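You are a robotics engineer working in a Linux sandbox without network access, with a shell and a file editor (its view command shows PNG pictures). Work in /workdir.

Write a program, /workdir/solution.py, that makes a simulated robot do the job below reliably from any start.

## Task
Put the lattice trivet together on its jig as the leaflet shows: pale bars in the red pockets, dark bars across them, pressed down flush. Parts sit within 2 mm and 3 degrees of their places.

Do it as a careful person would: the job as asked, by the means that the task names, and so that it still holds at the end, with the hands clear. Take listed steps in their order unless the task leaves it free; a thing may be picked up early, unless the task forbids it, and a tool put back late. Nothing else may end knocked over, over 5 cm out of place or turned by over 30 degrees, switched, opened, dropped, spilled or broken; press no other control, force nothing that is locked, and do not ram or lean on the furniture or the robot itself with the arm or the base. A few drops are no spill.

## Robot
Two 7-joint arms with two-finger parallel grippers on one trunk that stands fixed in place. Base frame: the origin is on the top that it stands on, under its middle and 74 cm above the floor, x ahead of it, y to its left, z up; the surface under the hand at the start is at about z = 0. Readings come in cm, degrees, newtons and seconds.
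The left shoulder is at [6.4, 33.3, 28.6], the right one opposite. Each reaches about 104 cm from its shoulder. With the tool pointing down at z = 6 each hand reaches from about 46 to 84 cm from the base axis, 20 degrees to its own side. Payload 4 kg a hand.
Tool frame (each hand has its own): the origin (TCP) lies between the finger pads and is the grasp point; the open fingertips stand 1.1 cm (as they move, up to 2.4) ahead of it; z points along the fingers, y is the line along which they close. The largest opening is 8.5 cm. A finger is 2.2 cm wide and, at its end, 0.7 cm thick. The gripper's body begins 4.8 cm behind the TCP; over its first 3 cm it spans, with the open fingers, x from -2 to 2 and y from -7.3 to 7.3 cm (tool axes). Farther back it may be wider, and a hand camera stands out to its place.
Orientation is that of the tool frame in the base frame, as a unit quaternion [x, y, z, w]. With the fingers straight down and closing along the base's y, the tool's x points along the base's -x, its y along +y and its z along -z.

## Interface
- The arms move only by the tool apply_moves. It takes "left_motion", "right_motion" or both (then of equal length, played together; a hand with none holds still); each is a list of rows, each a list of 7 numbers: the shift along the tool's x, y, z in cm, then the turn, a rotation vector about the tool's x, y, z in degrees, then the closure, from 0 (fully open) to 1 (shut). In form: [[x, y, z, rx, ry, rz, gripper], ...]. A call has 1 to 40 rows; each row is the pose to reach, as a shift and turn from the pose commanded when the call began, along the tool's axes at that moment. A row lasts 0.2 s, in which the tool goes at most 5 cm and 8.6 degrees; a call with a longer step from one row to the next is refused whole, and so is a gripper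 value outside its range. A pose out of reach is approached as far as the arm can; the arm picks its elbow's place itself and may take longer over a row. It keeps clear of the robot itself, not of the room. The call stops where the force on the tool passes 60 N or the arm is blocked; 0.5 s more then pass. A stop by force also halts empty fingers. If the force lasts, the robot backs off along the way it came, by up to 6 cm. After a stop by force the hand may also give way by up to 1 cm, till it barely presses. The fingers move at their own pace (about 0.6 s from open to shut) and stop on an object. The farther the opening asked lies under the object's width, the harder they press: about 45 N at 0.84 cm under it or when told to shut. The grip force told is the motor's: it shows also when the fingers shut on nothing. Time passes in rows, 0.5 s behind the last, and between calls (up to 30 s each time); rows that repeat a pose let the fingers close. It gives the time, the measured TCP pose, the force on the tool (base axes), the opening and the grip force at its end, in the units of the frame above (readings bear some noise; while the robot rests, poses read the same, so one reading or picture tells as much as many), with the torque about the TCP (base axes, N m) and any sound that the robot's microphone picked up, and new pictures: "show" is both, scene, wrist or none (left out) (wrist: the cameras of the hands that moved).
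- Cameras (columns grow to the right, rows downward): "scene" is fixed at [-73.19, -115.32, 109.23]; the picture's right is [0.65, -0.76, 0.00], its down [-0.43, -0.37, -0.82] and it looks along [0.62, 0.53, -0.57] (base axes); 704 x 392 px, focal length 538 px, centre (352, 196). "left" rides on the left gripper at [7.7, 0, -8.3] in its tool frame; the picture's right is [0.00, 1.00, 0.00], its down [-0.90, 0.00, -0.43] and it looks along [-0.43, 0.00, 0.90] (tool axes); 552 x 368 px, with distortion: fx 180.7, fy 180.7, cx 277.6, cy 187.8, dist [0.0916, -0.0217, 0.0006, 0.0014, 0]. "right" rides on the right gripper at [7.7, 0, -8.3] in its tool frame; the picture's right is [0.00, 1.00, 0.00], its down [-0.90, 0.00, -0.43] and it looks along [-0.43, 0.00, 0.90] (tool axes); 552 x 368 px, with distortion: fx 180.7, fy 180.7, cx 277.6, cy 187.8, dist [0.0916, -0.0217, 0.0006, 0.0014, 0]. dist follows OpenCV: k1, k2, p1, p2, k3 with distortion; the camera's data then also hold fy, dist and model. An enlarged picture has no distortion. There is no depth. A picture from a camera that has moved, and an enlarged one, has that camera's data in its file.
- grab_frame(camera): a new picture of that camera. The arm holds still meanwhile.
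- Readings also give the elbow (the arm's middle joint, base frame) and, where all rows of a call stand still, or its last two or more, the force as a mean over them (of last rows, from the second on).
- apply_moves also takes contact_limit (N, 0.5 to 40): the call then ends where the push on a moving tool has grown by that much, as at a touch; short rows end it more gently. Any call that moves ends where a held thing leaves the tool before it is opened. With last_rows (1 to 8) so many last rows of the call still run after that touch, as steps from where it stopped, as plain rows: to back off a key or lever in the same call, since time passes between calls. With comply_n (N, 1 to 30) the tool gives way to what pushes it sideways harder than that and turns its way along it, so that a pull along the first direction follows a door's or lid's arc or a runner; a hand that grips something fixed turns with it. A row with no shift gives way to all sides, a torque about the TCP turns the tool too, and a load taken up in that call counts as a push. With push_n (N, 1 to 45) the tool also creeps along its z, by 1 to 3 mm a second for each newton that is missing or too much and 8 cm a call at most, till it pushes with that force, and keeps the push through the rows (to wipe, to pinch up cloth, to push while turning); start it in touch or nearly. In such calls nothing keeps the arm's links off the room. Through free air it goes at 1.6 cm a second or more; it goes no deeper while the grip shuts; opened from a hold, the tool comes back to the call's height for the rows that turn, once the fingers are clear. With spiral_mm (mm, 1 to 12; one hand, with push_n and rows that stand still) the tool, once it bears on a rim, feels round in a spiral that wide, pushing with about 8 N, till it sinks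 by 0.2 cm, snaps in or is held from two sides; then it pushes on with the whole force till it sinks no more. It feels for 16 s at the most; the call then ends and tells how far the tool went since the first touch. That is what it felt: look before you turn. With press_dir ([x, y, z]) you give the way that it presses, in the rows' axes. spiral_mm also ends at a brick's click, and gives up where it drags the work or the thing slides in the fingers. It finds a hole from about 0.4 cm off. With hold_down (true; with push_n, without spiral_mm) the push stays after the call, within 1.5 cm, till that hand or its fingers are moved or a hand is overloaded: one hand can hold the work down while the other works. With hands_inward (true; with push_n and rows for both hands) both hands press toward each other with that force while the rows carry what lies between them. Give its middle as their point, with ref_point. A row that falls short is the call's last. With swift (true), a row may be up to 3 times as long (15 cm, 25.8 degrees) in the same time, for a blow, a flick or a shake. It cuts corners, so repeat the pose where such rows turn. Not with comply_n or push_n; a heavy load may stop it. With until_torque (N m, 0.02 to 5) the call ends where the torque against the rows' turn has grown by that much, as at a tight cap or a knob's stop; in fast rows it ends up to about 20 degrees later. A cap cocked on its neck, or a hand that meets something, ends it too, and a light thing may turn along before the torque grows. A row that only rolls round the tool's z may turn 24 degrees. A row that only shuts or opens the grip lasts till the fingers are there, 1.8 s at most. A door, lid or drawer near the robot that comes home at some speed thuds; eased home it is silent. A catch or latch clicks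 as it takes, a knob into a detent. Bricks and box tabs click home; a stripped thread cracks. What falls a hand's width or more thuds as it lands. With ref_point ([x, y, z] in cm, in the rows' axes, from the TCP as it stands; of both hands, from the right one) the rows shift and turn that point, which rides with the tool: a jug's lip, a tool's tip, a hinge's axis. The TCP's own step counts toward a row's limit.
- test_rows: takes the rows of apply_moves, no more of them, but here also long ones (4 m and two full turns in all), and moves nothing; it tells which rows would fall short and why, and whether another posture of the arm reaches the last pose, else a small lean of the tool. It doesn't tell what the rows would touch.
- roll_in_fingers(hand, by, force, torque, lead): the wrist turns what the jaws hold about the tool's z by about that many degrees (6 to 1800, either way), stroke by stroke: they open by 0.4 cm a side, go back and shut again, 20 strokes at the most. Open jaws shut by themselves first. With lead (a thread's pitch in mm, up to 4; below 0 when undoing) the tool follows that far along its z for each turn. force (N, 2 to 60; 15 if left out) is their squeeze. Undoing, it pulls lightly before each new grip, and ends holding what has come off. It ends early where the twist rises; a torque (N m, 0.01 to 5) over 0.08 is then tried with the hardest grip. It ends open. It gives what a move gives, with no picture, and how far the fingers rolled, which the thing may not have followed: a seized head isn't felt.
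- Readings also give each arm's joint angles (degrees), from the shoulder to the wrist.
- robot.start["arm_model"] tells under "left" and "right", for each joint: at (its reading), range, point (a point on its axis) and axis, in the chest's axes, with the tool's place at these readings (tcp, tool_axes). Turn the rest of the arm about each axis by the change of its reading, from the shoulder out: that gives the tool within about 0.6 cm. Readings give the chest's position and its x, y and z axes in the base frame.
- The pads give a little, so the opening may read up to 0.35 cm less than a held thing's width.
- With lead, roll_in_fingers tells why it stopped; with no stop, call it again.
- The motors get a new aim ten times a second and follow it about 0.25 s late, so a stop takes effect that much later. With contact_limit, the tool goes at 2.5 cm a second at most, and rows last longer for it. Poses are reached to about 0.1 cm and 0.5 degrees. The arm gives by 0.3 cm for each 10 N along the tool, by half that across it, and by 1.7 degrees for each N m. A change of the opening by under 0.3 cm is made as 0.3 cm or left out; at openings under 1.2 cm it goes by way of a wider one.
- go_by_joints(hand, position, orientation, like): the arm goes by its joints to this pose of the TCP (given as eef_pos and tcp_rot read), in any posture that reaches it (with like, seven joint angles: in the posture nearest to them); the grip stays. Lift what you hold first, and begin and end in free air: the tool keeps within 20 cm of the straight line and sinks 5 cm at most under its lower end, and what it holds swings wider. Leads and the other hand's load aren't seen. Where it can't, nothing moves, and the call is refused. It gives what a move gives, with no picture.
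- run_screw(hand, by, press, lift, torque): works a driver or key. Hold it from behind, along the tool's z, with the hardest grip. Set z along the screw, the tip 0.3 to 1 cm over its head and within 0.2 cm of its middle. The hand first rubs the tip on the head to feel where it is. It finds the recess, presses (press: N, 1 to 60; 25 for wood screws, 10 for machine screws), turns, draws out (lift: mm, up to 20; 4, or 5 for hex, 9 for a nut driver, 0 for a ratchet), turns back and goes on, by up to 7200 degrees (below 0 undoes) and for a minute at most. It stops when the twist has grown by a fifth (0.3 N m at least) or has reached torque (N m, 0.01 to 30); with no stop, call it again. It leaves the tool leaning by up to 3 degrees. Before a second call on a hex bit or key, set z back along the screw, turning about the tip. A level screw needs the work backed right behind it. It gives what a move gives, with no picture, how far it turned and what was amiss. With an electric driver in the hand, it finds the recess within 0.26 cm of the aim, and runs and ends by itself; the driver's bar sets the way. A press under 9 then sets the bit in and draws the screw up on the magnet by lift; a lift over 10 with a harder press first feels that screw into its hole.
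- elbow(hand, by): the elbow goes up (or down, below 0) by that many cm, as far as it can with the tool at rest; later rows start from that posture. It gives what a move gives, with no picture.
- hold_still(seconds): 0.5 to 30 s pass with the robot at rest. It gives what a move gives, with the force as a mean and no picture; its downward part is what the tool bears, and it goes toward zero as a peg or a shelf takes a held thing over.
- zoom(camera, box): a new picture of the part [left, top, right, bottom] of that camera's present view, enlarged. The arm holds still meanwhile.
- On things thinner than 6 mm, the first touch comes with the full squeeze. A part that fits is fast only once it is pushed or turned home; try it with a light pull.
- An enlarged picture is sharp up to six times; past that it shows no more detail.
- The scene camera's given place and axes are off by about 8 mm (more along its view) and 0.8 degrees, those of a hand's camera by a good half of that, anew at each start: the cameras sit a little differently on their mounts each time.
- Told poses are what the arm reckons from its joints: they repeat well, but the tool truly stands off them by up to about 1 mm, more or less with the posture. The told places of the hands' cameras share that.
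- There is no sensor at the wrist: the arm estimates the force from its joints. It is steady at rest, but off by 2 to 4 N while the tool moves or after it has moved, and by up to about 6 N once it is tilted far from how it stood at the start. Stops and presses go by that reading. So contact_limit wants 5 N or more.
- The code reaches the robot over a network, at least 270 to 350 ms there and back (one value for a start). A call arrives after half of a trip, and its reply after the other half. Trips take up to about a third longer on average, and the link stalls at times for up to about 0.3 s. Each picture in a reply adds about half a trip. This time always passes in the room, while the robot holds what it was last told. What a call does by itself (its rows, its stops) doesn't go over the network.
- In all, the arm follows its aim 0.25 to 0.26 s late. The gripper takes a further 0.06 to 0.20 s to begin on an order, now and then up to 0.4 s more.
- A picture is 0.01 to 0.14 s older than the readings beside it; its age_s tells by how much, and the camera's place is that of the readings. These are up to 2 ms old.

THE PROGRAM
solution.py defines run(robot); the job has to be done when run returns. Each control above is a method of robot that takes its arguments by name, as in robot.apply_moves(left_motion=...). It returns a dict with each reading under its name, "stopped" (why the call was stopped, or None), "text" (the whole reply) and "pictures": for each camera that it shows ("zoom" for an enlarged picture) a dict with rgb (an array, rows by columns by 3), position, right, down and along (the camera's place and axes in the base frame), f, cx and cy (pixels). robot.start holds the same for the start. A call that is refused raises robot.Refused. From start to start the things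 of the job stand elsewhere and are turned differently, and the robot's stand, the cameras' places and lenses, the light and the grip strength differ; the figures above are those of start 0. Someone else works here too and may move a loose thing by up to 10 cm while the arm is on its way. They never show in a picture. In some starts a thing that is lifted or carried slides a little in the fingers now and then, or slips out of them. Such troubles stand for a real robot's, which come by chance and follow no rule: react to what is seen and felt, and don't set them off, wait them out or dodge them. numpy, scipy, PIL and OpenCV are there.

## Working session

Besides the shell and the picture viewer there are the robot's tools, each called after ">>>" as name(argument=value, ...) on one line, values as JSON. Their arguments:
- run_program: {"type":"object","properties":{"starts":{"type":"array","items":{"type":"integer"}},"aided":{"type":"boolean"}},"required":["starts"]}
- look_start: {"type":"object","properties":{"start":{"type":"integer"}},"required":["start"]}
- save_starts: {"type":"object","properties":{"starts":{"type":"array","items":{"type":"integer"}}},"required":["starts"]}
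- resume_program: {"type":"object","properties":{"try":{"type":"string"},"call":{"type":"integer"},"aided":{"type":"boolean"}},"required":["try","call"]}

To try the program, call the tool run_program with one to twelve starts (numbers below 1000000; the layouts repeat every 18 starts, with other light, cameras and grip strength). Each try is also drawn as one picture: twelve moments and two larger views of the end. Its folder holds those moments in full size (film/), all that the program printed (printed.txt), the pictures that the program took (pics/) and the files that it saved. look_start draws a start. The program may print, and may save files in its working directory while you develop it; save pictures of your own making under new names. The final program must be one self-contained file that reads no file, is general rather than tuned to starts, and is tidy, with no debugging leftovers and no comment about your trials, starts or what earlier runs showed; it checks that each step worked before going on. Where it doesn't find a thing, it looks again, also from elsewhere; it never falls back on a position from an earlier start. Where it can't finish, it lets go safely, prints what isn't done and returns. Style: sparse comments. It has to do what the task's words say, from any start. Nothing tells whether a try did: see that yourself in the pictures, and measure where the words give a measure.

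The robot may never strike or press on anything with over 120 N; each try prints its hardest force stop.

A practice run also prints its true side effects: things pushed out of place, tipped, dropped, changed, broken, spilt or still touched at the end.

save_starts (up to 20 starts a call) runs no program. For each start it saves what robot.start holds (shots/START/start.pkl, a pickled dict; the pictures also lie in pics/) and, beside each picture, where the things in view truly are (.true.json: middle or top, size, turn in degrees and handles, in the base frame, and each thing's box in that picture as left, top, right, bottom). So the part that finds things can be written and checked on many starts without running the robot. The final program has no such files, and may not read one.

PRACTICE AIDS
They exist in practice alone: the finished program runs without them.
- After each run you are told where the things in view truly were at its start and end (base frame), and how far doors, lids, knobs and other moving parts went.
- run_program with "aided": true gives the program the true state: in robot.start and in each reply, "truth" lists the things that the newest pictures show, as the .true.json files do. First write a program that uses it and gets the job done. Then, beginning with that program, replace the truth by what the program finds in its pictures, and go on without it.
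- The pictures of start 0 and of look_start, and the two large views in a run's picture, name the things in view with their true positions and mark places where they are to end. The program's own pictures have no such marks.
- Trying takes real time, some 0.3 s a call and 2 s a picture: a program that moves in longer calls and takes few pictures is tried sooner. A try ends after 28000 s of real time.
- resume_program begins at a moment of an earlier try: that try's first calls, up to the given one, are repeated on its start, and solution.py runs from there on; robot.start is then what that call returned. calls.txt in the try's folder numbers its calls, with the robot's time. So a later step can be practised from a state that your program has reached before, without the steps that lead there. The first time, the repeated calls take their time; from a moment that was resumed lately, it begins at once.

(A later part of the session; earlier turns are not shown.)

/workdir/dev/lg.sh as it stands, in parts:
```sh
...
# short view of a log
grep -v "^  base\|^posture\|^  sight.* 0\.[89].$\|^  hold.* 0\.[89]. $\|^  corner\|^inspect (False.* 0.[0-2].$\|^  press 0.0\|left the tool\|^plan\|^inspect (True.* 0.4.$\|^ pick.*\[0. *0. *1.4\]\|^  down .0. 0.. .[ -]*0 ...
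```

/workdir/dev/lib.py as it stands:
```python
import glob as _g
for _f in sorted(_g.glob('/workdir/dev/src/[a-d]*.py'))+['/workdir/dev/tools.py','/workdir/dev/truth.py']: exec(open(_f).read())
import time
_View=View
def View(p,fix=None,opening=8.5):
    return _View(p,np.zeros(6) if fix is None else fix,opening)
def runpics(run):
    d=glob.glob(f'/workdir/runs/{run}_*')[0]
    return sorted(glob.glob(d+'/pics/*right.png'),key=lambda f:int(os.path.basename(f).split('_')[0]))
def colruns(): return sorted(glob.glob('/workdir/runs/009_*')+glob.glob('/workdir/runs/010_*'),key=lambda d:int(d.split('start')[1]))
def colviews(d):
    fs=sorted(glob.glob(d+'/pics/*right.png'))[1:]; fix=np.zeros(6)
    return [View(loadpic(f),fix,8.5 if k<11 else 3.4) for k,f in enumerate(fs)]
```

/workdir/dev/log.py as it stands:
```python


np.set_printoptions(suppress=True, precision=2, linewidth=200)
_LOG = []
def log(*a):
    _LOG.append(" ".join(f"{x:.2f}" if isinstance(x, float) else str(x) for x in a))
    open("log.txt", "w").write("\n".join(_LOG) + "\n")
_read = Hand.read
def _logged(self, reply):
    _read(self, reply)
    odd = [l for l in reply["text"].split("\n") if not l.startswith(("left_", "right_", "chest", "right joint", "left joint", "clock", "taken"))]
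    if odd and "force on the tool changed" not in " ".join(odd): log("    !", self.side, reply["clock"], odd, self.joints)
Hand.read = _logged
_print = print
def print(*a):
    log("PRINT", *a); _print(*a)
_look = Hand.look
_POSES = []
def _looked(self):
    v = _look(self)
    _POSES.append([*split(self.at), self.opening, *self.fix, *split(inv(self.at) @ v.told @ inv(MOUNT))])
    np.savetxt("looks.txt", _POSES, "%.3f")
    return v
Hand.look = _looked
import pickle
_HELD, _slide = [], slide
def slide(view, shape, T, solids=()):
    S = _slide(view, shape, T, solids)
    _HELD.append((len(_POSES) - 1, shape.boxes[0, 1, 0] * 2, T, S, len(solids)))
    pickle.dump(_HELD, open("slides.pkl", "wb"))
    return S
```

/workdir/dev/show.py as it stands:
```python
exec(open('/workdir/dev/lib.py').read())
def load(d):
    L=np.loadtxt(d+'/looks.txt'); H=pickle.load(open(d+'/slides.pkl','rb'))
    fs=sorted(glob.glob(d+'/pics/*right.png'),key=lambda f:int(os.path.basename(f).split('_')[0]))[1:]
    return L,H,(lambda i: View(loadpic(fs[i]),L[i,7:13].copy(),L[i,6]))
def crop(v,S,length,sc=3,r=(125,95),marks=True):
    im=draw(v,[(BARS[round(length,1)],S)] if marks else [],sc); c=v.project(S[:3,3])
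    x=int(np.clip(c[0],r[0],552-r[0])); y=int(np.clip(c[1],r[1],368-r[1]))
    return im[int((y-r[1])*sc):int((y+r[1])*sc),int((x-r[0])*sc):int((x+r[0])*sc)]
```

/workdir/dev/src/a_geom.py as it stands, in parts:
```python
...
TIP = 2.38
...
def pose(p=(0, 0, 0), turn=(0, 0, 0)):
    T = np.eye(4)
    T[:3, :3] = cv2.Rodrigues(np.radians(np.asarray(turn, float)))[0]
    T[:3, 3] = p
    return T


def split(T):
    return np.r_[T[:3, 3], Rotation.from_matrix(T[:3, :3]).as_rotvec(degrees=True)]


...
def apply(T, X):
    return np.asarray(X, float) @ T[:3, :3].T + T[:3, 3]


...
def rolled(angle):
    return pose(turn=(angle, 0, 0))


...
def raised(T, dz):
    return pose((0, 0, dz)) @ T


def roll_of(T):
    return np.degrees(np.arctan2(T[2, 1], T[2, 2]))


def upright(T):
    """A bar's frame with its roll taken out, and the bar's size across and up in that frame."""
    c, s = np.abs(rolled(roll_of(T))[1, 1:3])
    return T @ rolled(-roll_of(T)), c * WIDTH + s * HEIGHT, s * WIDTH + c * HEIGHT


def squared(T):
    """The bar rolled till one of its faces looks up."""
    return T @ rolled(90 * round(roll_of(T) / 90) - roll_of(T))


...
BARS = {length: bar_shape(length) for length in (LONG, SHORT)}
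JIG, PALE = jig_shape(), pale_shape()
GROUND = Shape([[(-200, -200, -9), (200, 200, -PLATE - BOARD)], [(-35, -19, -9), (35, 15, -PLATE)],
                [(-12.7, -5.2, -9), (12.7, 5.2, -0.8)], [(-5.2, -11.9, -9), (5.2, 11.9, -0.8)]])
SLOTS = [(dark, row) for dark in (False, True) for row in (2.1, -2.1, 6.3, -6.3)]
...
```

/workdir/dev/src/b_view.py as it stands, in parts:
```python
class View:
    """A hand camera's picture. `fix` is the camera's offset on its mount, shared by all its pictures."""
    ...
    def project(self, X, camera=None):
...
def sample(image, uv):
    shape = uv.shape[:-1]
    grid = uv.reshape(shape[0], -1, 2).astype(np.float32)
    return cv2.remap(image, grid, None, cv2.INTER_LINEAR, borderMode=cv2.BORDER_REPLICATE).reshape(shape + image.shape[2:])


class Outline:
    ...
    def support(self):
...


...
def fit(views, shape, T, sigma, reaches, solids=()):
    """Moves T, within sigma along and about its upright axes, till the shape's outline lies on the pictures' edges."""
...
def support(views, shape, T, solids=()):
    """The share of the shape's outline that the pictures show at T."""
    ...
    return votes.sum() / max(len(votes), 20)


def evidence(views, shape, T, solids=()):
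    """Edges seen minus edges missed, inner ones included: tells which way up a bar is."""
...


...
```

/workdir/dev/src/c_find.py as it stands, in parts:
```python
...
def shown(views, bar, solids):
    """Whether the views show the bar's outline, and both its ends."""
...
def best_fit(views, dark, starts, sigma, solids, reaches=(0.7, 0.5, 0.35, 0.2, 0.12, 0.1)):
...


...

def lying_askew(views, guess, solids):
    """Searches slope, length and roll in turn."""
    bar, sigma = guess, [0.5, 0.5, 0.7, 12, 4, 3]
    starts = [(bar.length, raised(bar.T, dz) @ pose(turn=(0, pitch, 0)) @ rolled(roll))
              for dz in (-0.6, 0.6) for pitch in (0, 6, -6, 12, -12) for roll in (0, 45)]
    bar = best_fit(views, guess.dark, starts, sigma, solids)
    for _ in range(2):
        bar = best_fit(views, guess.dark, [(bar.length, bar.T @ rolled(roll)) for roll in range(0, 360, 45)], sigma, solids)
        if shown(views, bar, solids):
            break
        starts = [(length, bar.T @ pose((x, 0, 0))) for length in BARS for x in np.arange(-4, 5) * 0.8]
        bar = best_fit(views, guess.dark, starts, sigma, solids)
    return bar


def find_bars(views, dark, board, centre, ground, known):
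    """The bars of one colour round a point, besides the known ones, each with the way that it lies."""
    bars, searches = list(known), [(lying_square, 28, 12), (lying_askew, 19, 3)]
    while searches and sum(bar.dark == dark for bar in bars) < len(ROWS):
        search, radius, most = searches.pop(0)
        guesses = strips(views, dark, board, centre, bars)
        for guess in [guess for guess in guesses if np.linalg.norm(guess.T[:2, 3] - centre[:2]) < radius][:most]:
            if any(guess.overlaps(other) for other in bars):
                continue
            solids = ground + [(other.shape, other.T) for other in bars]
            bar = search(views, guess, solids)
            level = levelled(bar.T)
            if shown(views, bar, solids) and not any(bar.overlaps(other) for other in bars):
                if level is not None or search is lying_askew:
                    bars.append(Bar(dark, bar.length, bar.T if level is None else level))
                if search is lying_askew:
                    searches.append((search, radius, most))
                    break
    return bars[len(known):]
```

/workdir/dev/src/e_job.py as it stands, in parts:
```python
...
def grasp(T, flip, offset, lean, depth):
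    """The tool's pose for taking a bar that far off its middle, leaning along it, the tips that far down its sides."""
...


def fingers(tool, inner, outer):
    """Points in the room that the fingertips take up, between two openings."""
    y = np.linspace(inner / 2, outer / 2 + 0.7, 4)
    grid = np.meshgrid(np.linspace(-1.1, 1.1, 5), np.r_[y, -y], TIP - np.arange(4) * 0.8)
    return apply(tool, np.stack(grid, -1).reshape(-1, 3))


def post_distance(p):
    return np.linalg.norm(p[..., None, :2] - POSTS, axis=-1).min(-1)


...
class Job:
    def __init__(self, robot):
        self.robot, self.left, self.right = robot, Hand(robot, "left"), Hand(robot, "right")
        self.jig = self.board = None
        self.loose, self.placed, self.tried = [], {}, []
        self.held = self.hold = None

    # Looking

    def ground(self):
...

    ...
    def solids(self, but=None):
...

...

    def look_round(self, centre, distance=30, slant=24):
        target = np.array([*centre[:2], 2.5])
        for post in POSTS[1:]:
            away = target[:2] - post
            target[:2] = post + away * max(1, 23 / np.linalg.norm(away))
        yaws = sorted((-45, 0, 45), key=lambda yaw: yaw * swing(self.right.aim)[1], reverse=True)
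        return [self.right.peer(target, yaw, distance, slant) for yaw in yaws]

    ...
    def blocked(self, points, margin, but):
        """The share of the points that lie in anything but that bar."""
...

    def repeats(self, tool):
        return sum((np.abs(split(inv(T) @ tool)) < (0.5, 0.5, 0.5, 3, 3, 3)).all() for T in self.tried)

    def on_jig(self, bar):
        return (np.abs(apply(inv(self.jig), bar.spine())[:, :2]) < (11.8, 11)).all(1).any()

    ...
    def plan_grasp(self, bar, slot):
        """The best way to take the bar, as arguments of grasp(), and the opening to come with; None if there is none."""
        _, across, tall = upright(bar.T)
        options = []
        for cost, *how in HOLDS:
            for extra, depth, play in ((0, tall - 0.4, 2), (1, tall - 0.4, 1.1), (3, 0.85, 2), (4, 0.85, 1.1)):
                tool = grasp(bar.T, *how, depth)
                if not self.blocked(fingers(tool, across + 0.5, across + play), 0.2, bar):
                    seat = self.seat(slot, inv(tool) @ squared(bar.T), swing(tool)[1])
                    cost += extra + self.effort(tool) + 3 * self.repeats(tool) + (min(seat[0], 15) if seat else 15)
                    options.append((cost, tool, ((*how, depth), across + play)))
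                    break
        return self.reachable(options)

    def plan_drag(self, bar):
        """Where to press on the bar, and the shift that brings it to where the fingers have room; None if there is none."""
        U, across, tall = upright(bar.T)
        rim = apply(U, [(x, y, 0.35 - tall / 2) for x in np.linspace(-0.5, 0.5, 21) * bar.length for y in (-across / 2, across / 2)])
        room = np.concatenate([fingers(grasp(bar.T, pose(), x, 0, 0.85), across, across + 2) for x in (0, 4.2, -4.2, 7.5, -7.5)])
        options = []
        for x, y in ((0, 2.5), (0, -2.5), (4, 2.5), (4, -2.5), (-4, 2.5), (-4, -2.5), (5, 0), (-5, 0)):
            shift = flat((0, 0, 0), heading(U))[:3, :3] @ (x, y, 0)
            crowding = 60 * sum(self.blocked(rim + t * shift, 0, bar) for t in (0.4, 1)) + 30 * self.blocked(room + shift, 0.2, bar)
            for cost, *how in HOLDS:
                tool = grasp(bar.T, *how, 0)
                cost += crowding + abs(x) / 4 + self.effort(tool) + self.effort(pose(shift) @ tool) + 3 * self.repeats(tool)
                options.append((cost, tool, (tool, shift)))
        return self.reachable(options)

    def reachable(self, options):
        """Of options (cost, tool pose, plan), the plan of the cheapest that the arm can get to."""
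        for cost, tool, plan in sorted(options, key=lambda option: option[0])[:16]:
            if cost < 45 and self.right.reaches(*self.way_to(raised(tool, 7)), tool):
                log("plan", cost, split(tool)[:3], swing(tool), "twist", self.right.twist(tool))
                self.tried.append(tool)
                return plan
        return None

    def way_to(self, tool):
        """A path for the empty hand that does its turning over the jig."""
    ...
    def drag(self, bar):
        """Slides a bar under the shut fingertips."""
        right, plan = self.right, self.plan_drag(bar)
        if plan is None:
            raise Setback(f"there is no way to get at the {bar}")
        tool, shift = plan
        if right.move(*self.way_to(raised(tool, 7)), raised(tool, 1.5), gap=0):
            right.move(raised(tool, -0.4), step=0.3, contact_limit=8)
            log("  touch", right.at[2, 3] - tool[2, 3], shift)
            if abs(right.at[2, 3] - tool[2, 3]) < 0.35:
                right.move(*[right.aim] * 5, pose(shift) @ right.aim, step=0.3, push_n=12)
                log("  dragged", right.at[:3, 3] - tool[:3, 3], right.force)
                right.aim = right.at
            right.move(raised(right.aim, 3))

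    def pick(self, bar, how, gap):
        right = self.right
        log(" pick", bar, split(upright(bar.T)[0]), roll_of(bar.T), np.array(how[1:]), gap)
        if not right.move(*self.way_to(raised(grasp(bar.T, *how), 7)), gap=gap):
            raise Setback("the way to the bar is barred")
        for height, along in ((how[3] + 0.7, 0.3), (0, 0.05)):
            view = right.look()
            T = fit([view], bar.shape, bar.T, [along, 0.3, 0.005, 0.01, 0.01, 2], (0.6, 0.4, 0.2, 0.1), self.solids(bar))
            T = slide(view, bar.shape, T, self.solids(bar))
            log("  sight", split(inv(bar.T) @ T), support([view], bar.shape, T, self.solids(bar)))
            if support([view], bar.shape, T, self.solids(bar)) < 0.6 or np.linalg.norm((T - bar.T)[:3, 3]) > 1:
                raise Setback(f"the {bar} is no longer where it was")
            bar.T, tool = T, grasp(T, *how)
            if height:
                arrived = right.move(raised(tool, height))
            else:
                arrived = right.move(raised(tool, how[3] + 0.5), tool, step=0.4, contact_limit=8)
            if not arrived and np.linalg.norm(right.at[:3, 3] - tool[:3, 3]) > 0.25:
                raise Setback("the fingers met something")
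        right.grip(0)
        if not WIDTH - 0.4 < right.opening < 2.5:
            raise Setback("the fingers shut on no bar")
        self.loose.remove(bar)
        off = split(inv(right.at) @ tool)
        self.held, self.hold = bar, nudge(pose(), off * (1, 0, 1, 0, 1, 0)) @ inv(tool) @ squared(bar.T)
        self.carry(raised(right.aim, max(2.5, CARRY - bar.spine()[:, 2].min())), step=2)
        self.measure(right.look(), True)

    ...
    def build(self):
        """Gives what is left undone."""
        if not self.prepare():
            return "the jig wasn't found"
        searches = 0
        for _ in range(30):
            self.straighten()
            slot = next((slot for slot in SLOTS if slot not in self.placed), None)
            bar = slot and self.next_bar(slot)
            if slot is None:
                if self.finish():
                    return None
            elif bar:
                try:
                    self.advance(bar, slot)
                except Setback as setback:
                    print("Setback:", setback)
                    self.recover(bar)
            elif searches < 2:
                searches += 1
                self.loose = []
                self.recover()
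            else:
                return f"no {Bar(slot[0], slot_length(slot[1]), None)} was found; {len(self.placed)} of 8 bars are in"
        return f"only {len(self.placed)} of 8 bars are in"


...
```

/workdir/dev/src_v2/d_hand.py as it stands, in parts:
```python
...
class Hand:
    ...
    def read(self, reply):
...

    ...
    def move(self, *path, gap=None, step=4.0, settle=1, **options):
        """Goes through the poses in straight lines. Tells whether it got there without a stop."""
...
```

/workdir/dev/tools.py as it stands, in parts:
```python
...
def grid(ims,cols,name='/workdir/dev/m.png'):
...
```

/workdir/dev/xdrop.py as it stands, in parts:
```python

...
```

View /workdir/dev/m.png

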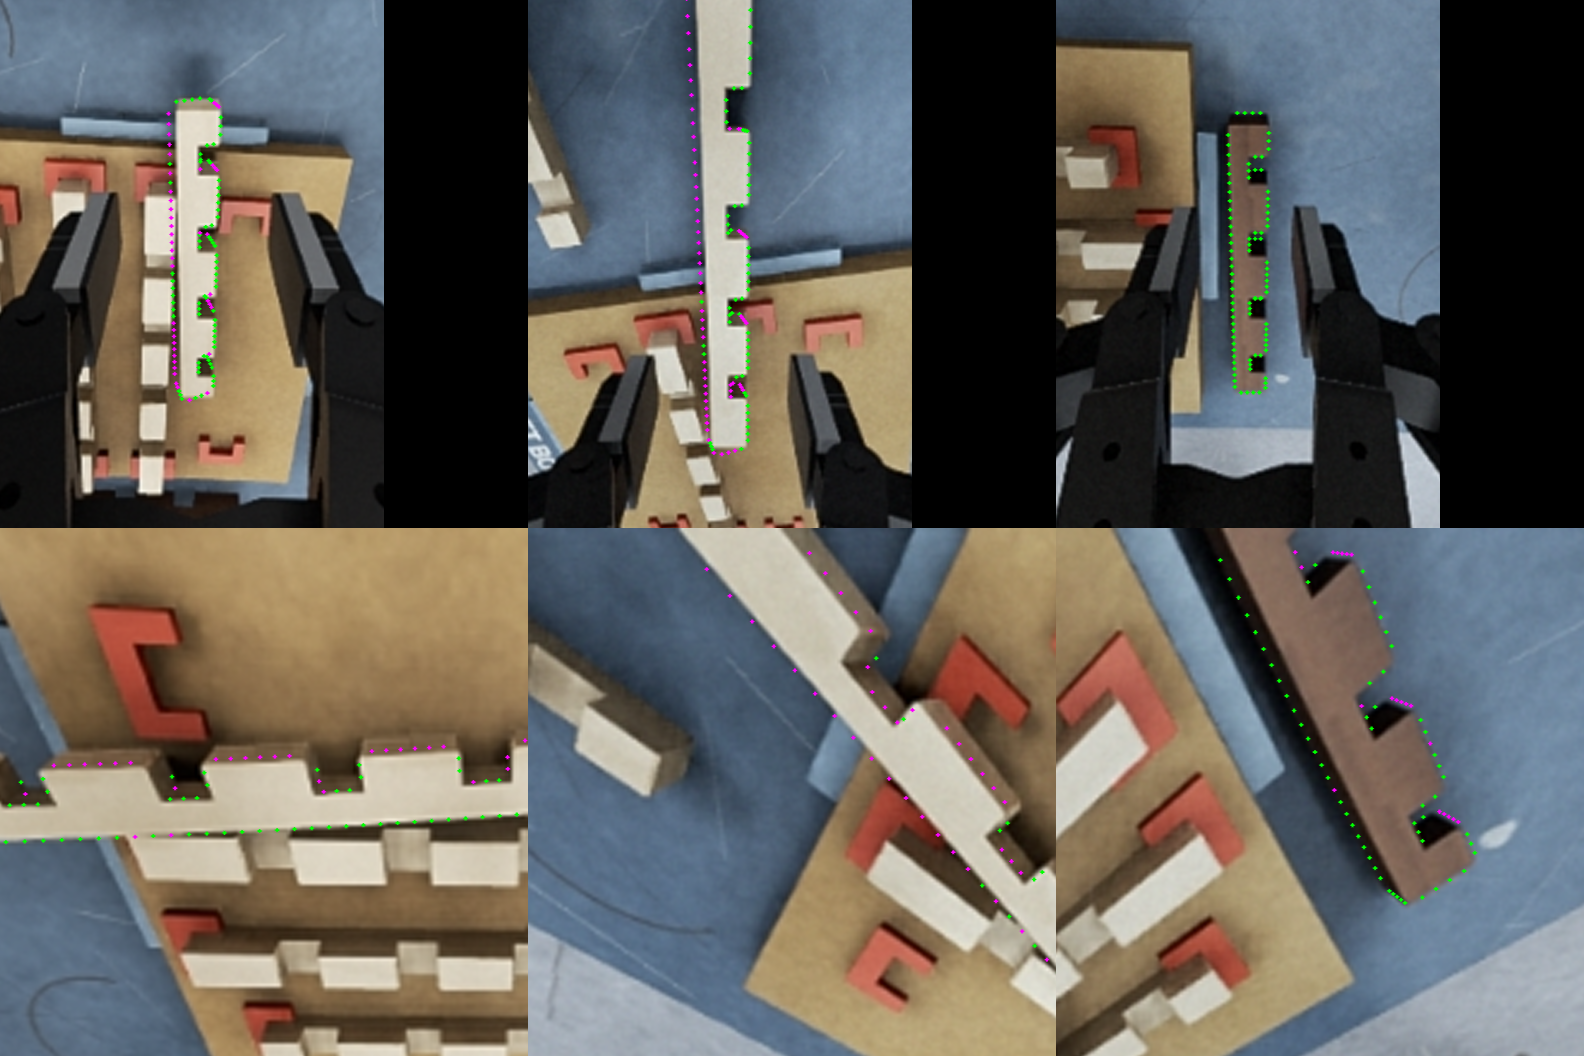

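```bash
cd /workdir; python - <<'E'
exec(open('/workdir/dev/show.py').read())
d='runs/022_start57'; L,H,V=load(d)
jl=[l for l in open(d+'/log.txt') if l.startswith('jig')][-1]; x=np.array(jl.split('[')[1].split(']')[0].split(),float); jig=pose(x[:3],x[3:])
ims=[]
for i in (1,4):
    v=V(i); g=np.arange(-16,16,.05); X=np.stack(np.meshgrid(g,g),-1); X=np.dstack([X,np.full(X.shape[:2],-0.8)])
    im=sample(v.rgb,v.project(apply(jig,X.reshape(-1,3))).reshape(X.shape[:2]+(2,))).astype(np.uint8)[...,::-1].copy()
    for t in range(-14,15,2):
        p=int((t+16)/.05)
        for q in (30,610): cv2.line(im,(p,q-14),(p,q+14),(0,255,255),1); cv2.line(im,(q-14,p),(q+14,p),(0,255,255),1)
        cv2.putText(im,str(t),(p-8,12),0,.4,(0,0,0)); cv2.putText(im,str(t),(0,p+4),0,.4,(0,0,0))
    for b in GROUND.boxes[2:]: cv2.rectangle(im,tuple(((b[0,:2]+16)/.05).astype(int)),tuple(((b[1,:2]+16)/.05).astype(int)),(0,255,0),1)
    ims.append(im)
grid(ims,2)
for d,p in (('runs/022_start54',(31.67,-16.08)),('runs/022_start57',(34.5,-8.2))):
    L,H,V=load(d)
    jl=[l for l in open(d+'/log.txt') if l.startswith('jig')][-1]; x=np.array(jl.split('[')[1].split(']')[0].split(),float); jig=pose(x[:3],x[3:])
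    i,length,T,S,n=[h for h in H if h[4] and np.linalg.norm(h[3][:2,3]-p)<.3][0]
    vs=[V(j) for j in range(i-6,i-3)]; sol=[(GROUND,jig),(JIG,jig)]; sh=BARS[round(length,1)]
    print(d,roll_of(T),evidence(vs,sh,T,sol),support(vs,sh,T,sol))
    for dz in (-.5,-.25,0,.25):
      for sr in (2,12):
        S=fit(vs,sh,raised(squared(T),dz),[.5,.5,.7,sr,4,3],(0.7, 0.5, 0.35, 0.2, 0.12, 0.1),sol)
        print('  ',dz,sr,split(upright(S)[0]).round(2),round(roll_of(S)),round(evidence(vs,sh,S,sol)),round(support(vs,sh,S,sol),2))
E
```

```text
runs/022_start54 111.79678117323735 124.99115298330841 0.798332340070564
   -0.5 2 [ 31.77 -16.08   4.1    1.98  -1.87  93.36] 97 124 0.67
   -0.5 12 [ 31.69 -16.08   4.17   1.97  -1.86  93.06] 108 118 0.83
   -0.25 2 [ 31.79 -16.06   4.07   1.82  -1.72  93.22] 95 139 0.68
   -0.25 12 [ 31.69 -16.08   4.18   2.    -1.9   93.05] 108 118 0.83
   0 2 [ 31.75 -16.08   4.11   2.09  -1.96  93.46] 98 114 0.68
   0 12 [ 31.69 -16.08   4.19   2.02  -1.92  93.05] 108 117 0.83
   0.25 2 [ 31.76 -16.08   4.11   2.04  -1.92  93.46] 97 122 0.68
   0.25 12 [ 31.69 -16.08   4.19   2.02  -1.91  93.05] 108 117 0.83
runs/022_start57 109.09323476464179 109.51231943670982 0.7182123922671692
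   -0.5 2 [34.66 -8.26  3.78 -6.77  7.87 81.23] 90 236 0.89
   -0.5 12 [34.51 -8.2   3.94 -7.21  8.38 81.21] 108 114 0.73
   -0.25 2 [34.66 -8.26  3.79 -6.76  7.86 81.22] 90 235 0.89
   -0.25 12 [34.5  -8.2   3.98 -6.99  8.11 81.3 ] 109 117 0.73
   0 2 [34.66 -8.26  3.79 -6.76  7.86 81.21] 90 235 0.89
   0 12 [34.51 -8.2   3.98 -6.99  8.11 81.31] 109 116 0.72
   0.25 2 [34.66 -8.26  3.79 -6.76  7.85 81.21] 90 235 0.89
   0.25 12 [34.51 -8.2   3.99 -7.    8.12 81.31] 109 116 0.72
```

View /workdir/dev/m.png

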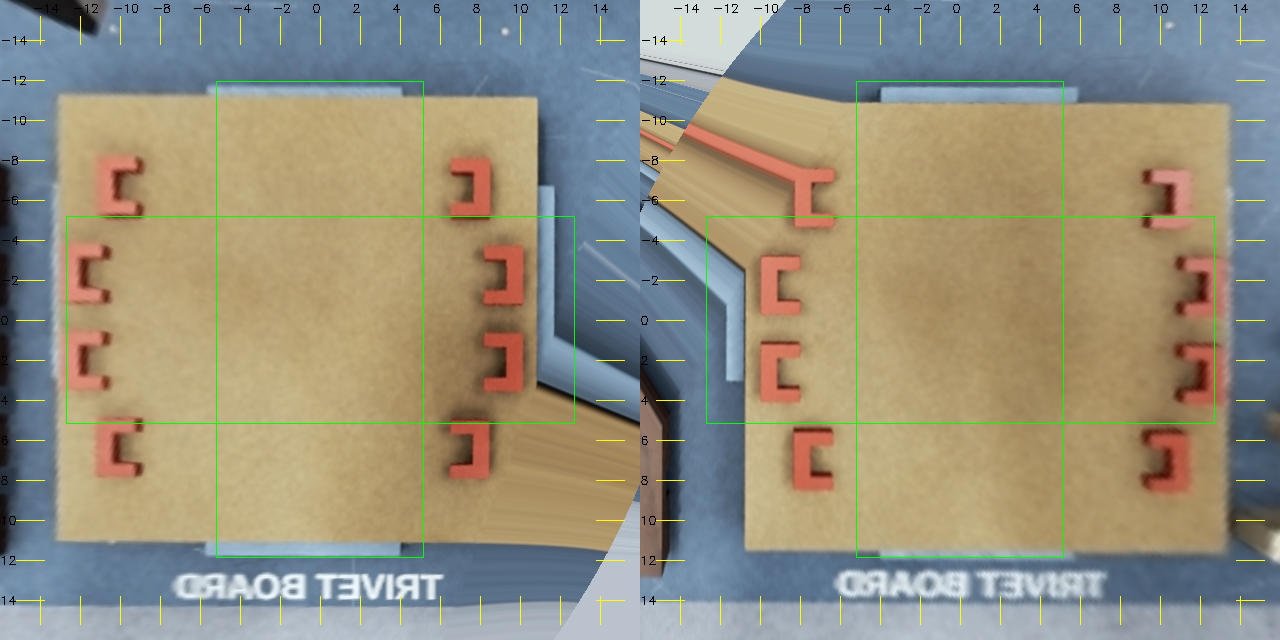

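```bash
cd /workdir; python - <<'E'
exec(open('/workdir/dev/show.py').read())
ims=[]
for d,i in (('runs/022_start57',0),('runs/022_start55',0)):
    L,H,V=load(d)
    jl=[l for l in open(d+'/log.txt') if l.startswith('jig')][-1]; x=np.array(jl.split('[')[1].split(']')[0].split(),float); jig=pose(x[:3],x[3:])
    v=V(i); v.fix[:]=L[-1,7:13]; g=np.arange(-16,16,.07); X=np.stack(np.meshgrid(g,g),-1); X=np.dstack([X,np.full(X.shape[:2],-0.8)])
    im=sample(v.rgb,v.project(apply(jig,X.reshape(-1,3))).reshape(X.shape[:2]+(2,))).astype(np.uint8)[...,::-1].copy()
    for b in ([(-12.7,-7.1),(12.7,3.1)],[(-5.1,-11.9),(5.1,11.9)],[(-30,-19),(30,15)]): b=np.array(b); cv2.rectangle(im,tuple(((b[0,:2]+16)/.07).astype(int)),tuple(((b[1,:2]+16)/.07).astype(int)),(0,255,0),1)
    ims.append(im)
L,H,V=load('runs/022_start55')
i=[h[0] for h in H if h[4] and np.linalg.norm(h[3][:2,3]-(25.7,-12.6))<.3][1]; v=V(i); print(L[i,:7])
g=np.arange(0,6,.015); h=np.arange(3.4,-3.4,-.015); Y,Z=np.meshgrid(g,h); X=np.dstack([Y*0+1.1,Y,Z])
im=sample(v.rgb,v.project(apply(v.tool,X.reshape(-1,3))).reshape(X.shape[:2]+(2,))); im=(255*(im/255)**.6).astype(np.uint8)[...,::-1].copy()
for t in (0,.7,1.4): p=int((L[i,6]/2+t)/.015); cv2.line(im,(p,0),(p,460),(0,255,0),1)
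for t in (2.38,1.38,.38,-.62): p=int((3.4-t)/.015); cv2.line(im,(0,p),(400,p),(0,255,255),1)
ims.append(im); grid(ims,3)
E
```

```text
[ 24.371 -11.087   6.224  72.139 164.787   0.      3.4  ]
```

View /workdir/dev/m.png

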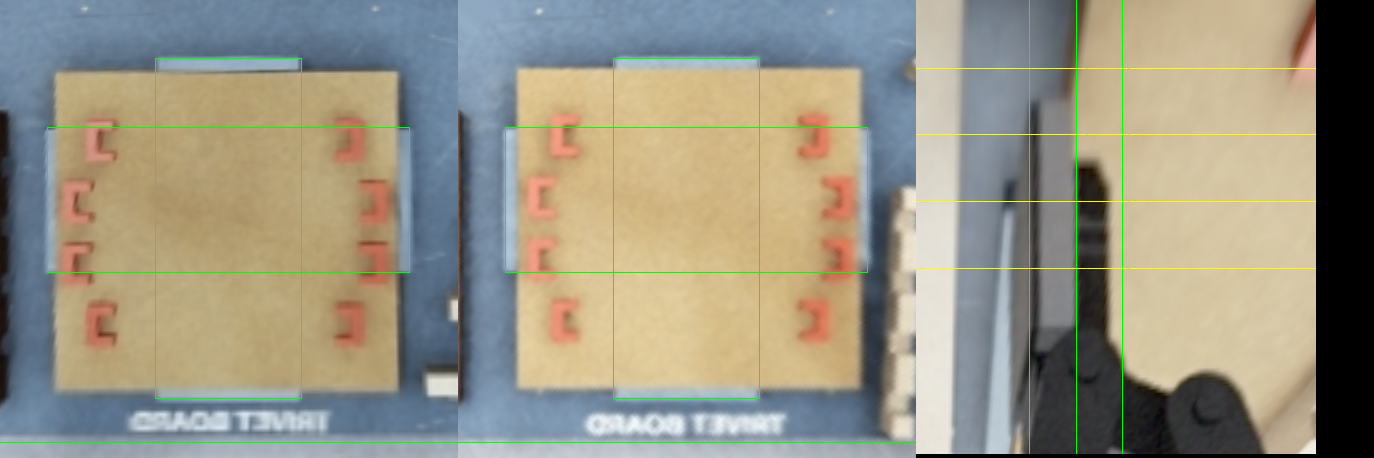

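```bash
cd /workdir; python - <<'E'
def rep(a,b,n=1):
    global s
    assert s.count(a)>=1,a
    s=s.replace(a,b,n)
def between(a,b,new):
    global s
    i=s.index(a); j=s.index(b,i); s=s[:i]+new+s[j:]
p='dev/src/a_geom.py'; s=open(p).read()
rep('[(-12.7, -5.2, -9), (12.7, 5.2, -0.8)]','[(-12.7, -7.2, -9), (12.7, 3.2, -0.8)]')
open(p,'w').write(s)
p='dev/src/c_find.py'; s=open(p).read()
between('def lying_askew','def find_bars','''def lying_askew(views, guess, solids):
    """Searches slope, roll and length in turn."""
    def best(starts):
        return best_fit(views, guess.dark, starts, [0.5, 0.5, 0.7, 2, 4, 3], solids)

    bar = best([(guess.length, raised(guess.T, dz) @ pose(turn=(0, pitch, 0)) @ rolled(roll))
                for dz in (-0.6, 0.6) for pitch in (0, 6, -6, 12, -12) for roll in (0, 45, 90)])
    for _ in range(2):
        bar = best([(bar.length, squared(bar.T) @ rolled(roll)) for roll in range(0, 360, 45)])
        bar = best([(bar.length, bar.T @ rolled(roll)) for roll in (0, 11, -11, 22, -22)])
        if shown(views, bar, solids):
            break
        bar = best([(length, bar.T @ pose((x, 0, 0))) for length in BARS for x in np.arange(-4, 5) * 0.8])
    return bar


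''')
open(p,'w').write(s)
p='dev/src/e_job.py'; s=open(p).read()
between('def fingers(','def post_distance','''def fingers(tool, inner, outer):
    """Points in the room that the fingertips take up, between two openings."""
    points = [(x, side * y, TIP - back) for back, thick in ((0, 0.7), (0.5, 0.7), (1, 1.2), (1.7, 1.2), (2.4, 1.2))
              for y in np.linspace(inner / 2, outer / 2 + thick, 4) for side in (-1, 1) for x in (-1.1, -0.55, 0, 0.55, 1.1)]
    return apply(tool, points)


''')
between('    def repeats(self','    def on_jig','''    def caution(self, p):
        """A cost for going again where a grasp or a drag has been tried in vain."""
        return 10 * sum(np.linalg.norm(p - other) < 1.2 for other in self.tried)

''')
rep('3 * self.repeats(tool) + (min','self.caution(tool[:3, 3]) + (min')
rep('''30 * self.blocked(room + shift, 0.2, bar)
''','''30 * self.blocked(room + shift, 0.2, bar) \\
                + self.caution(U[:3, 3] + shift)
''')
rep(' + 3 * self.repeats(tool)','')
rep('''                self.tried.append(tool)
''','')
rep('''        tool, shift = plan
''','''        tool, shift = plan
        self.tried.append(bar.T[:3, 3] + shift)
''')
rep('''        if not right.move(*self.way_to(raised(grasp(bar.T, *how), 7)), gap=gap):''','''        self.tried.append(grasp(bar.T, *how)[:3, 3])
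        if not right.move(*self.way_to(raised(grasp(bar.T, *how), 7)), gap=gap):''')
rep('''        self.loose.remove(bar)
''','''        self.loose.remove(bar)
        self.tried.pop()
''')
rep('T, self.solids(bar)) < 0.6 or','T, self.solids(bar)) < 0.48 or')
rep('for _ in range(30):','for _ in range(60):')
rep('''    def look_round(self, centre, distance=30, slant=24):
''','''    def look_round(self, centre, distance=30, slant=24):
        """Three views of a point; steeper ones on every other search for a missing bar."""
        slant -= 12 * (self.searches % 2)
''')
rep('''        self.held = self.hold = None

''','''        self.held = self.hold = None
        self.searches = 0

''')
rep('''        searches = 0
        for _''','''        for _''')
rep('''            elif searches < 2:
                searches += 1''','''            elif self.searches < 4:
                self.searches += 1''')
open(p,'w').write(s)
E
cat >> dev/log.py <<'E'
_FINDS, _find = [], find_bars
_view_init = View.__init__
def _vi(self, *a):
    _view_init(self, *a); self.n = len(_POSES)
View.__init__ = _vi
def find_bars(views, dark, board, centre, ground, known):
    r = _find(views, dark, board, centre, ground, known)
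    if sum(b.dark == dark for b in known) < 4:
        _FINDS.append(([v.n for v in views], dark, board, centre, ground[0][1], [(b.dark, b.length, b.T) for b in known], [(b.dark, b.length, b.T) for b in r]))
        pickle.dump(_FINDS, open("finds.pkl", "wb"))
    return r
E
dev/build.sh xdrop.py; python -c "import solution"; python dev/t10.py 2>&1 | tail -5 | cut -c1-200
```

```text
long dark bar [33.853 -1.397  5.16   0.057 -0.137 44.873] -129.63439585998364
15.853511571884155
short dark bar [ 49.379 -19.665   2.3    -0.      0.     44.494] -180.0
long dark bar [33.85  -1.381  5.148  0.159 -0.386 44.829] -132.35928843407964
12.183434009552002
```

>>> run_program(starts=[54,57,61,64])

```text
start 54: the program ran to its end; ended at 565 s after 293 calls; force stops 0; side effects: none; picture: runs/023_start54/film.png
truly, at the start (base frame, cm): short maple bar middle [22.7, 2.0, 2.3], turned -90.0 degrees; long maple bar middle [15.8, 10.7, 2.3], turned 97.0 degrees; long maple bar middle [34.6, 6.0, 2.3], turned -103.0 degrees; short maple bar middle [27.9, 2.0, 2.3], turned -90.0 degrees; short walnut bar middle [26.0, -43.7, 2.3], turned 0.0 degrees; long walnut bar middle [26.0, -38.5, 2.3], turned 0.0 degrees; long walnut bar middle [26.0, -54.1, 2.3], turned 0.0 degrees; short walnut bar middle [26.0, -48.9, 2.3], turned 0.0 degrees; trivet leaflet middle [63.9, -25.9, 13.3], turned -97.0 degrees; orange t-shirt middle [65.0, -64.8, 4.3], its own corners (two of the hem, then the upper outer ends) [[54.4, -62.6, 0.8], [76.5, -59.8, 1.7], [71.0, -65.3, 0.7], [61.6, -65.2, 0.7]], the middle of its top edge [74.5, -67.6, 0.8], 17% lying open; trivet jig middle [28.0, -22.0, 2.5], turned -90.0 degrees; trivet board middle [30.0, -22.0, 1.1],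 turned -90.0 degrees; plywood crate middle [65.0, -64.0, 2.8], turned 180.0 degrees; folded orange t-shirt middle [60.2, 23.0, 3.1], turned 91.0 degrees; folded orange t-shirt middle [59.3, 23.7, 1.0], turned 89.0 degrees; toy mallet middle [77.4, 15.1, 1.7], turned 90.0 degrees
truly, at the end (base frame, cm): short maple bar middle [34.3, -22.0, 3.9], turned -90.0 degrees; long maple bar middle [30.1, -22.0, 3.9], turned 90.0 degrees; long maple bar middle [25.9, -22.0, 3.9], turned -90.0 degrees; short maple bar middle [21.7, -22.0, 3.9], turned -90.0 degrees; short walnut bar middle [28.0, -15.7, 3.9], turned 0.0 degrees; long walnut bar middle [28.0, -19.9, 3.9], turned 0.0 degrees; long walnut bar middle [28.0, -24.1, 3.9], turned 0.0 degrees; short walnut bar middle [28.0, -28.3, 3.9], turned 0.0 degrees; trivet jig middle [28.0, -22.0, 2.5], turned -90.0 degrees; trivet board middle [30.0, -22.0, 1.1], turned -90.0 degrees; trivet leaflet middle [63.9, -25.9, 13.3], turned -97.0 degrees
Setback: the long dark bar slipped from the fingers
Setback: the short dark bar slipped from the fingers
Setback: the short dark bar slipped from the fingers
The trivet is put together.

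start 57: the program ran to its end; ended at 1350 s after 650 calls; force stops 0; side effects: none; picture: runs/023_start57/film.png
truly, at the start (base frame, cm): short maple bar middle [27.7, 2.0, 2.3], turned -90.0 degrees; long maple bar middle [22.5, 2.0, 2.3], turned -90.0 degrees; long maple bar middle [35.4, 5.0, 2.3], turned 72.0 degrees; short maple bar middle [46.6, 6.0, 2.3], turned 83.0 degrees; short walnut bar middle [31.0, -43.7, 2.3], turned 0.0 degrees; long walnut bar middle [31.0, -38.5, 2.3], turned 0.0 degrees; long walnut bar middle [31.0, -54.1, 2.3], turned 0.0 degrees; short walnut bar middle [31.0, -48.9, 2.3], turned 0.0 degrees; trivet jig middle [33.0, -22.0, 2.5], turned -90.0 degrees; trivet leaflet middle [66.0, -26.7, 13.3], turned -88.0 degrees; trivet board middle [35.0, -22.0, 1.1], turned -90.0 degrees; orange t-shirt middle [70.0, -64.8, 4.3], its own corners (two of the hem, then the upper outer ends) [[59.4, -62.6, 0.8], [81.5, -59.8, 1.7], [76.0, -65.3, 0.7], [66.6, -65.2, 0.7]], the middle of its top edge [79.5, -67.6, 0.8], 17% lying open; plywood crate middle [70.0, -64.0, 2.8], turned 180.0 degrees
truly, at the end (base frame, cm): short maple bar middle [26.6, -21.9, 3.9], turned -90.0 degrees; long maple bar middle [30.8, -21.9, 3.9], turned 90.0 degrees; long maple bar middle [35.0, -22.0, 3.9], turned 90.0 degrees; short maple bar middle [39.2, -22.0, 3.9], turned 90.0 degrees; short walnut bar middle [32.9, -15.7, 3.9], turned 0.0 degrees; long walnut bar middle [32.9, -19.9, 3.9], turned 0.0 degrees; long walnut bar middle [32.9, -24.0, 3.9], turned 0.0 degrees; short walnut bar middle [32.9, -28.3, 3.9], turned 0.0 degrees; trivet jig middle [33.0, -22.0, 2.5], turned -90.0 degrees; trivet board middle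 [35.0, -22.0, 1.1], turned -90.0 degrees; trivet leaflet middle [66.0, -26.7, 13.3], turned -88.0 degrees; packing cloth middle [64.9, 63.1, 14.1], its own corners [[78.5, 47.4, 14.1], [78.7, 77.5, 14.1], [52.3, 78.3, 14.1], [52.1, 48.2, 14.1]], 100% lying open
Setback: the long pale bar slipped from the fingers
Setback: the long pale bar slipped from the fingers
Setback: the long pale bar slipped from the fingers
Setback: the long pale bar slipped from the fingers
Setback: something is in the long pale bar's way
Setback: the long pale bar slipped from the fingers
Setback: something is in the long pale bar's way
Setback: the long pale bar slipped from the fingers
Setback: the bar has slid in the fingers
Setback: the bar has slid in the fingers
Setback: the bar has slid in the fingers
Setback: something is in the long pale bar's way
Setback: the bar has slid in the fingers
Setback: the fingers shut on no bar
The trivet is put together.

start 61: the program ran to its end; ended at 802 s after 392 calls; force stops 0; side effects: none; picture: runs/023_start61/film.png
truly, at the start (base frame, cm): short maple bar middle [14.6, 10.4, 2.3], turned -45.0 degrees; long maple bar middle [11.0, 6.7, 2.3], turned -45.0 degrees; long maple bar middle [26.6, 22.9, 2.3], turned 150.0 degrees; short maple bar middle [18.3, 14.1, 2.3], turned -45.0 degrees; short walnut bar middle [49.3, -19.6, 2.3], turned 45.0 degrees; long walnut bar middle [45.6, -15.9, 2.3], turned 45.0 degrees; long walnut bar middle [56.6, -26.9, 2.3], turned 45.0 degrees; short walnut bar middle [53.0, -23.3, 2.3], turned 45.0 degrees; trivet leaflet middle [60.4, 23.3, 13.3], turned -42.0 degrees; trivet jig middle [35.4, -2.8, 2.5], turned -45.0 degrees; trivet board middle [36.8, -1.4, 1.1],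 turned -45.0 degrees
truly, at the end (base frame, cm): short maple bar middle [39.7, 1.6, 3.9], turned -45.0 degrees; long maple bar middle [33.8, -4.3, 3.9], turned -45.0 degrees; long maple bar middle [36.7, -1.3, 3.9], turned 135.0 degrees; short maple bar middle [30.8, -7.3, 3.9], turned -45.0 degrees; short walnut bar middle [30.8, 1.6, 3.9], turned 45.0 degrees; long walnut bar middle [33.8, -1.3, 3.9], turned 45.0 degrees; long walnut bar middle [36.7, -4.3, 3.9], turned 45.0 degrees; short walnut bar middle [39.7, -7.3, 3.9], turned 45.0 degrees; trivet jig middle [35.3, -2.8, 2.5], turned -45.0 degrees; trivet board middle [36.8, -1.4, 1.1], turned -45.0 degrees; folded orange t-shirt middle [26.3, 51.8, 3.1], turned 136.0 degrees; folded orange t-shirt middle [25.1, 51.6, 1.0], turned 134.0 degrees; toy mallet middle [44.0, 58.3, 1.7], turned 135.0 degrees; trivet leaflet middle [60.4, 23.3, 13.3], turned -42.0 degrees
Setback: the long pale bar slipped from the fingers
Setback: the long pale bar slipped from the fingers
Setback: the long pale bar slipped from the fingers
Setback: the long pale bar slipped from the fingers
Setback: the short pale bar slipped from the fingers
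The trivet is put together.

start 64: the program ran to its end; ended at 962 s after 454 calls; force stops 0; side effects: none; picture: runs/023_start64/film.png
truly, at the start (base frame, cm): short maple bar middle [22.7, 2.0, 2.3], turned -90.0 degrees; long maple bar middle [9.8, 5.2, 0.7], turned -87.0 degrees; long maple bar middle [33.1, 2.0, 2.3], turned -90.0 degrees; short maple bar middle [39.1, 3.3, 2.3], turned -101.0 degrees; short walnut bar middle [26.0, -43.7, 2.3], turned 0.0 degrees; long walnut bar middle [26.0, -38.5, 2.3], turned 0.0 degrees; long walnut bar middle [26.0, -54.1, 2.3], turned 0.0 degrees; short walnut bar middle [26.0, -48.9, 2.3], turned 0.0 degrees; orange t-shirt middle [65.0, -64.8, 4.3], its own corners (two of the hem, then the upper outer ends) [[54.4, -62.6, 0.8], [76.5, -59.8, 1.7], [71.0, -65.3, 0.7], [61.6, -65.2, 0.7]], the middle of its top edge [74.5, -67.6, 0.8], 17% lying open; plywood crate middle [65.0, -64.0, 2.8], turned 180.0 degrees; trivet leaflet middle [61.0, -21.5, 13.3], turned -85.0 degrees; trivet jig middle [28.0, -22.0, 2.5], turned -90.0 degrees; trivet board middle [30.0, -22.0, 1.1], turned -90.0 degrees
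truly, at the end (base frame, cm): short maple bar middle [21.6, -22.0, 3.9], turned 90.0 degrees; long maple bar middle [30.0, -22.0, 3.9], turned -90.0 degrees; long maple bar middle [25.8, -22.0, 3.9], turned -90.0 degrees; short maple bar middle [34.2, -22.0, 3.9], turned -90.0 degrees; short walnut bar middle [27.9, -15.7, 3.9], turned 0.0 degrees; long walnut bar middle [27.9, -19.9, 3.9], turned 0.0 degrees; long walnut bar middle [27.9, -24.1, 3.9], turned 0.0 degrees; short walnut bar middle [27.9, -28.3, 3.9], turned 0.0 degrees; trivet jig middle [27.9, -22.0, 2.5], turned -90.0 degrees; trivet board middle [30.0, -22.0, 1.1], turned -90.0 degrees; trivet leaflet middle [61.0, -21.5, 13.3], turned -85.0 degrees; packing cloth middle [59.9, 63.1, 14.1], its own corners [[73.5, 47.5, 14.1], [73.7, 77.5, 14.1], [47.3, 78.3, 14.1], [47.1, 48.2, 14.1]], 100% lying open
Setback: the long pale bar slipped from the fingers
Setback: the left hand missed the bar
Setback: the short pale bar slipped from the fingers
Setback: the short pale bar slipped from the fingers
Setback: the short pale bar slipped from the fingers
Setback: the short pale bar slipped from the fingers
Setback: the short pale bar slipped from the fingers
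The trivet is put together.
```

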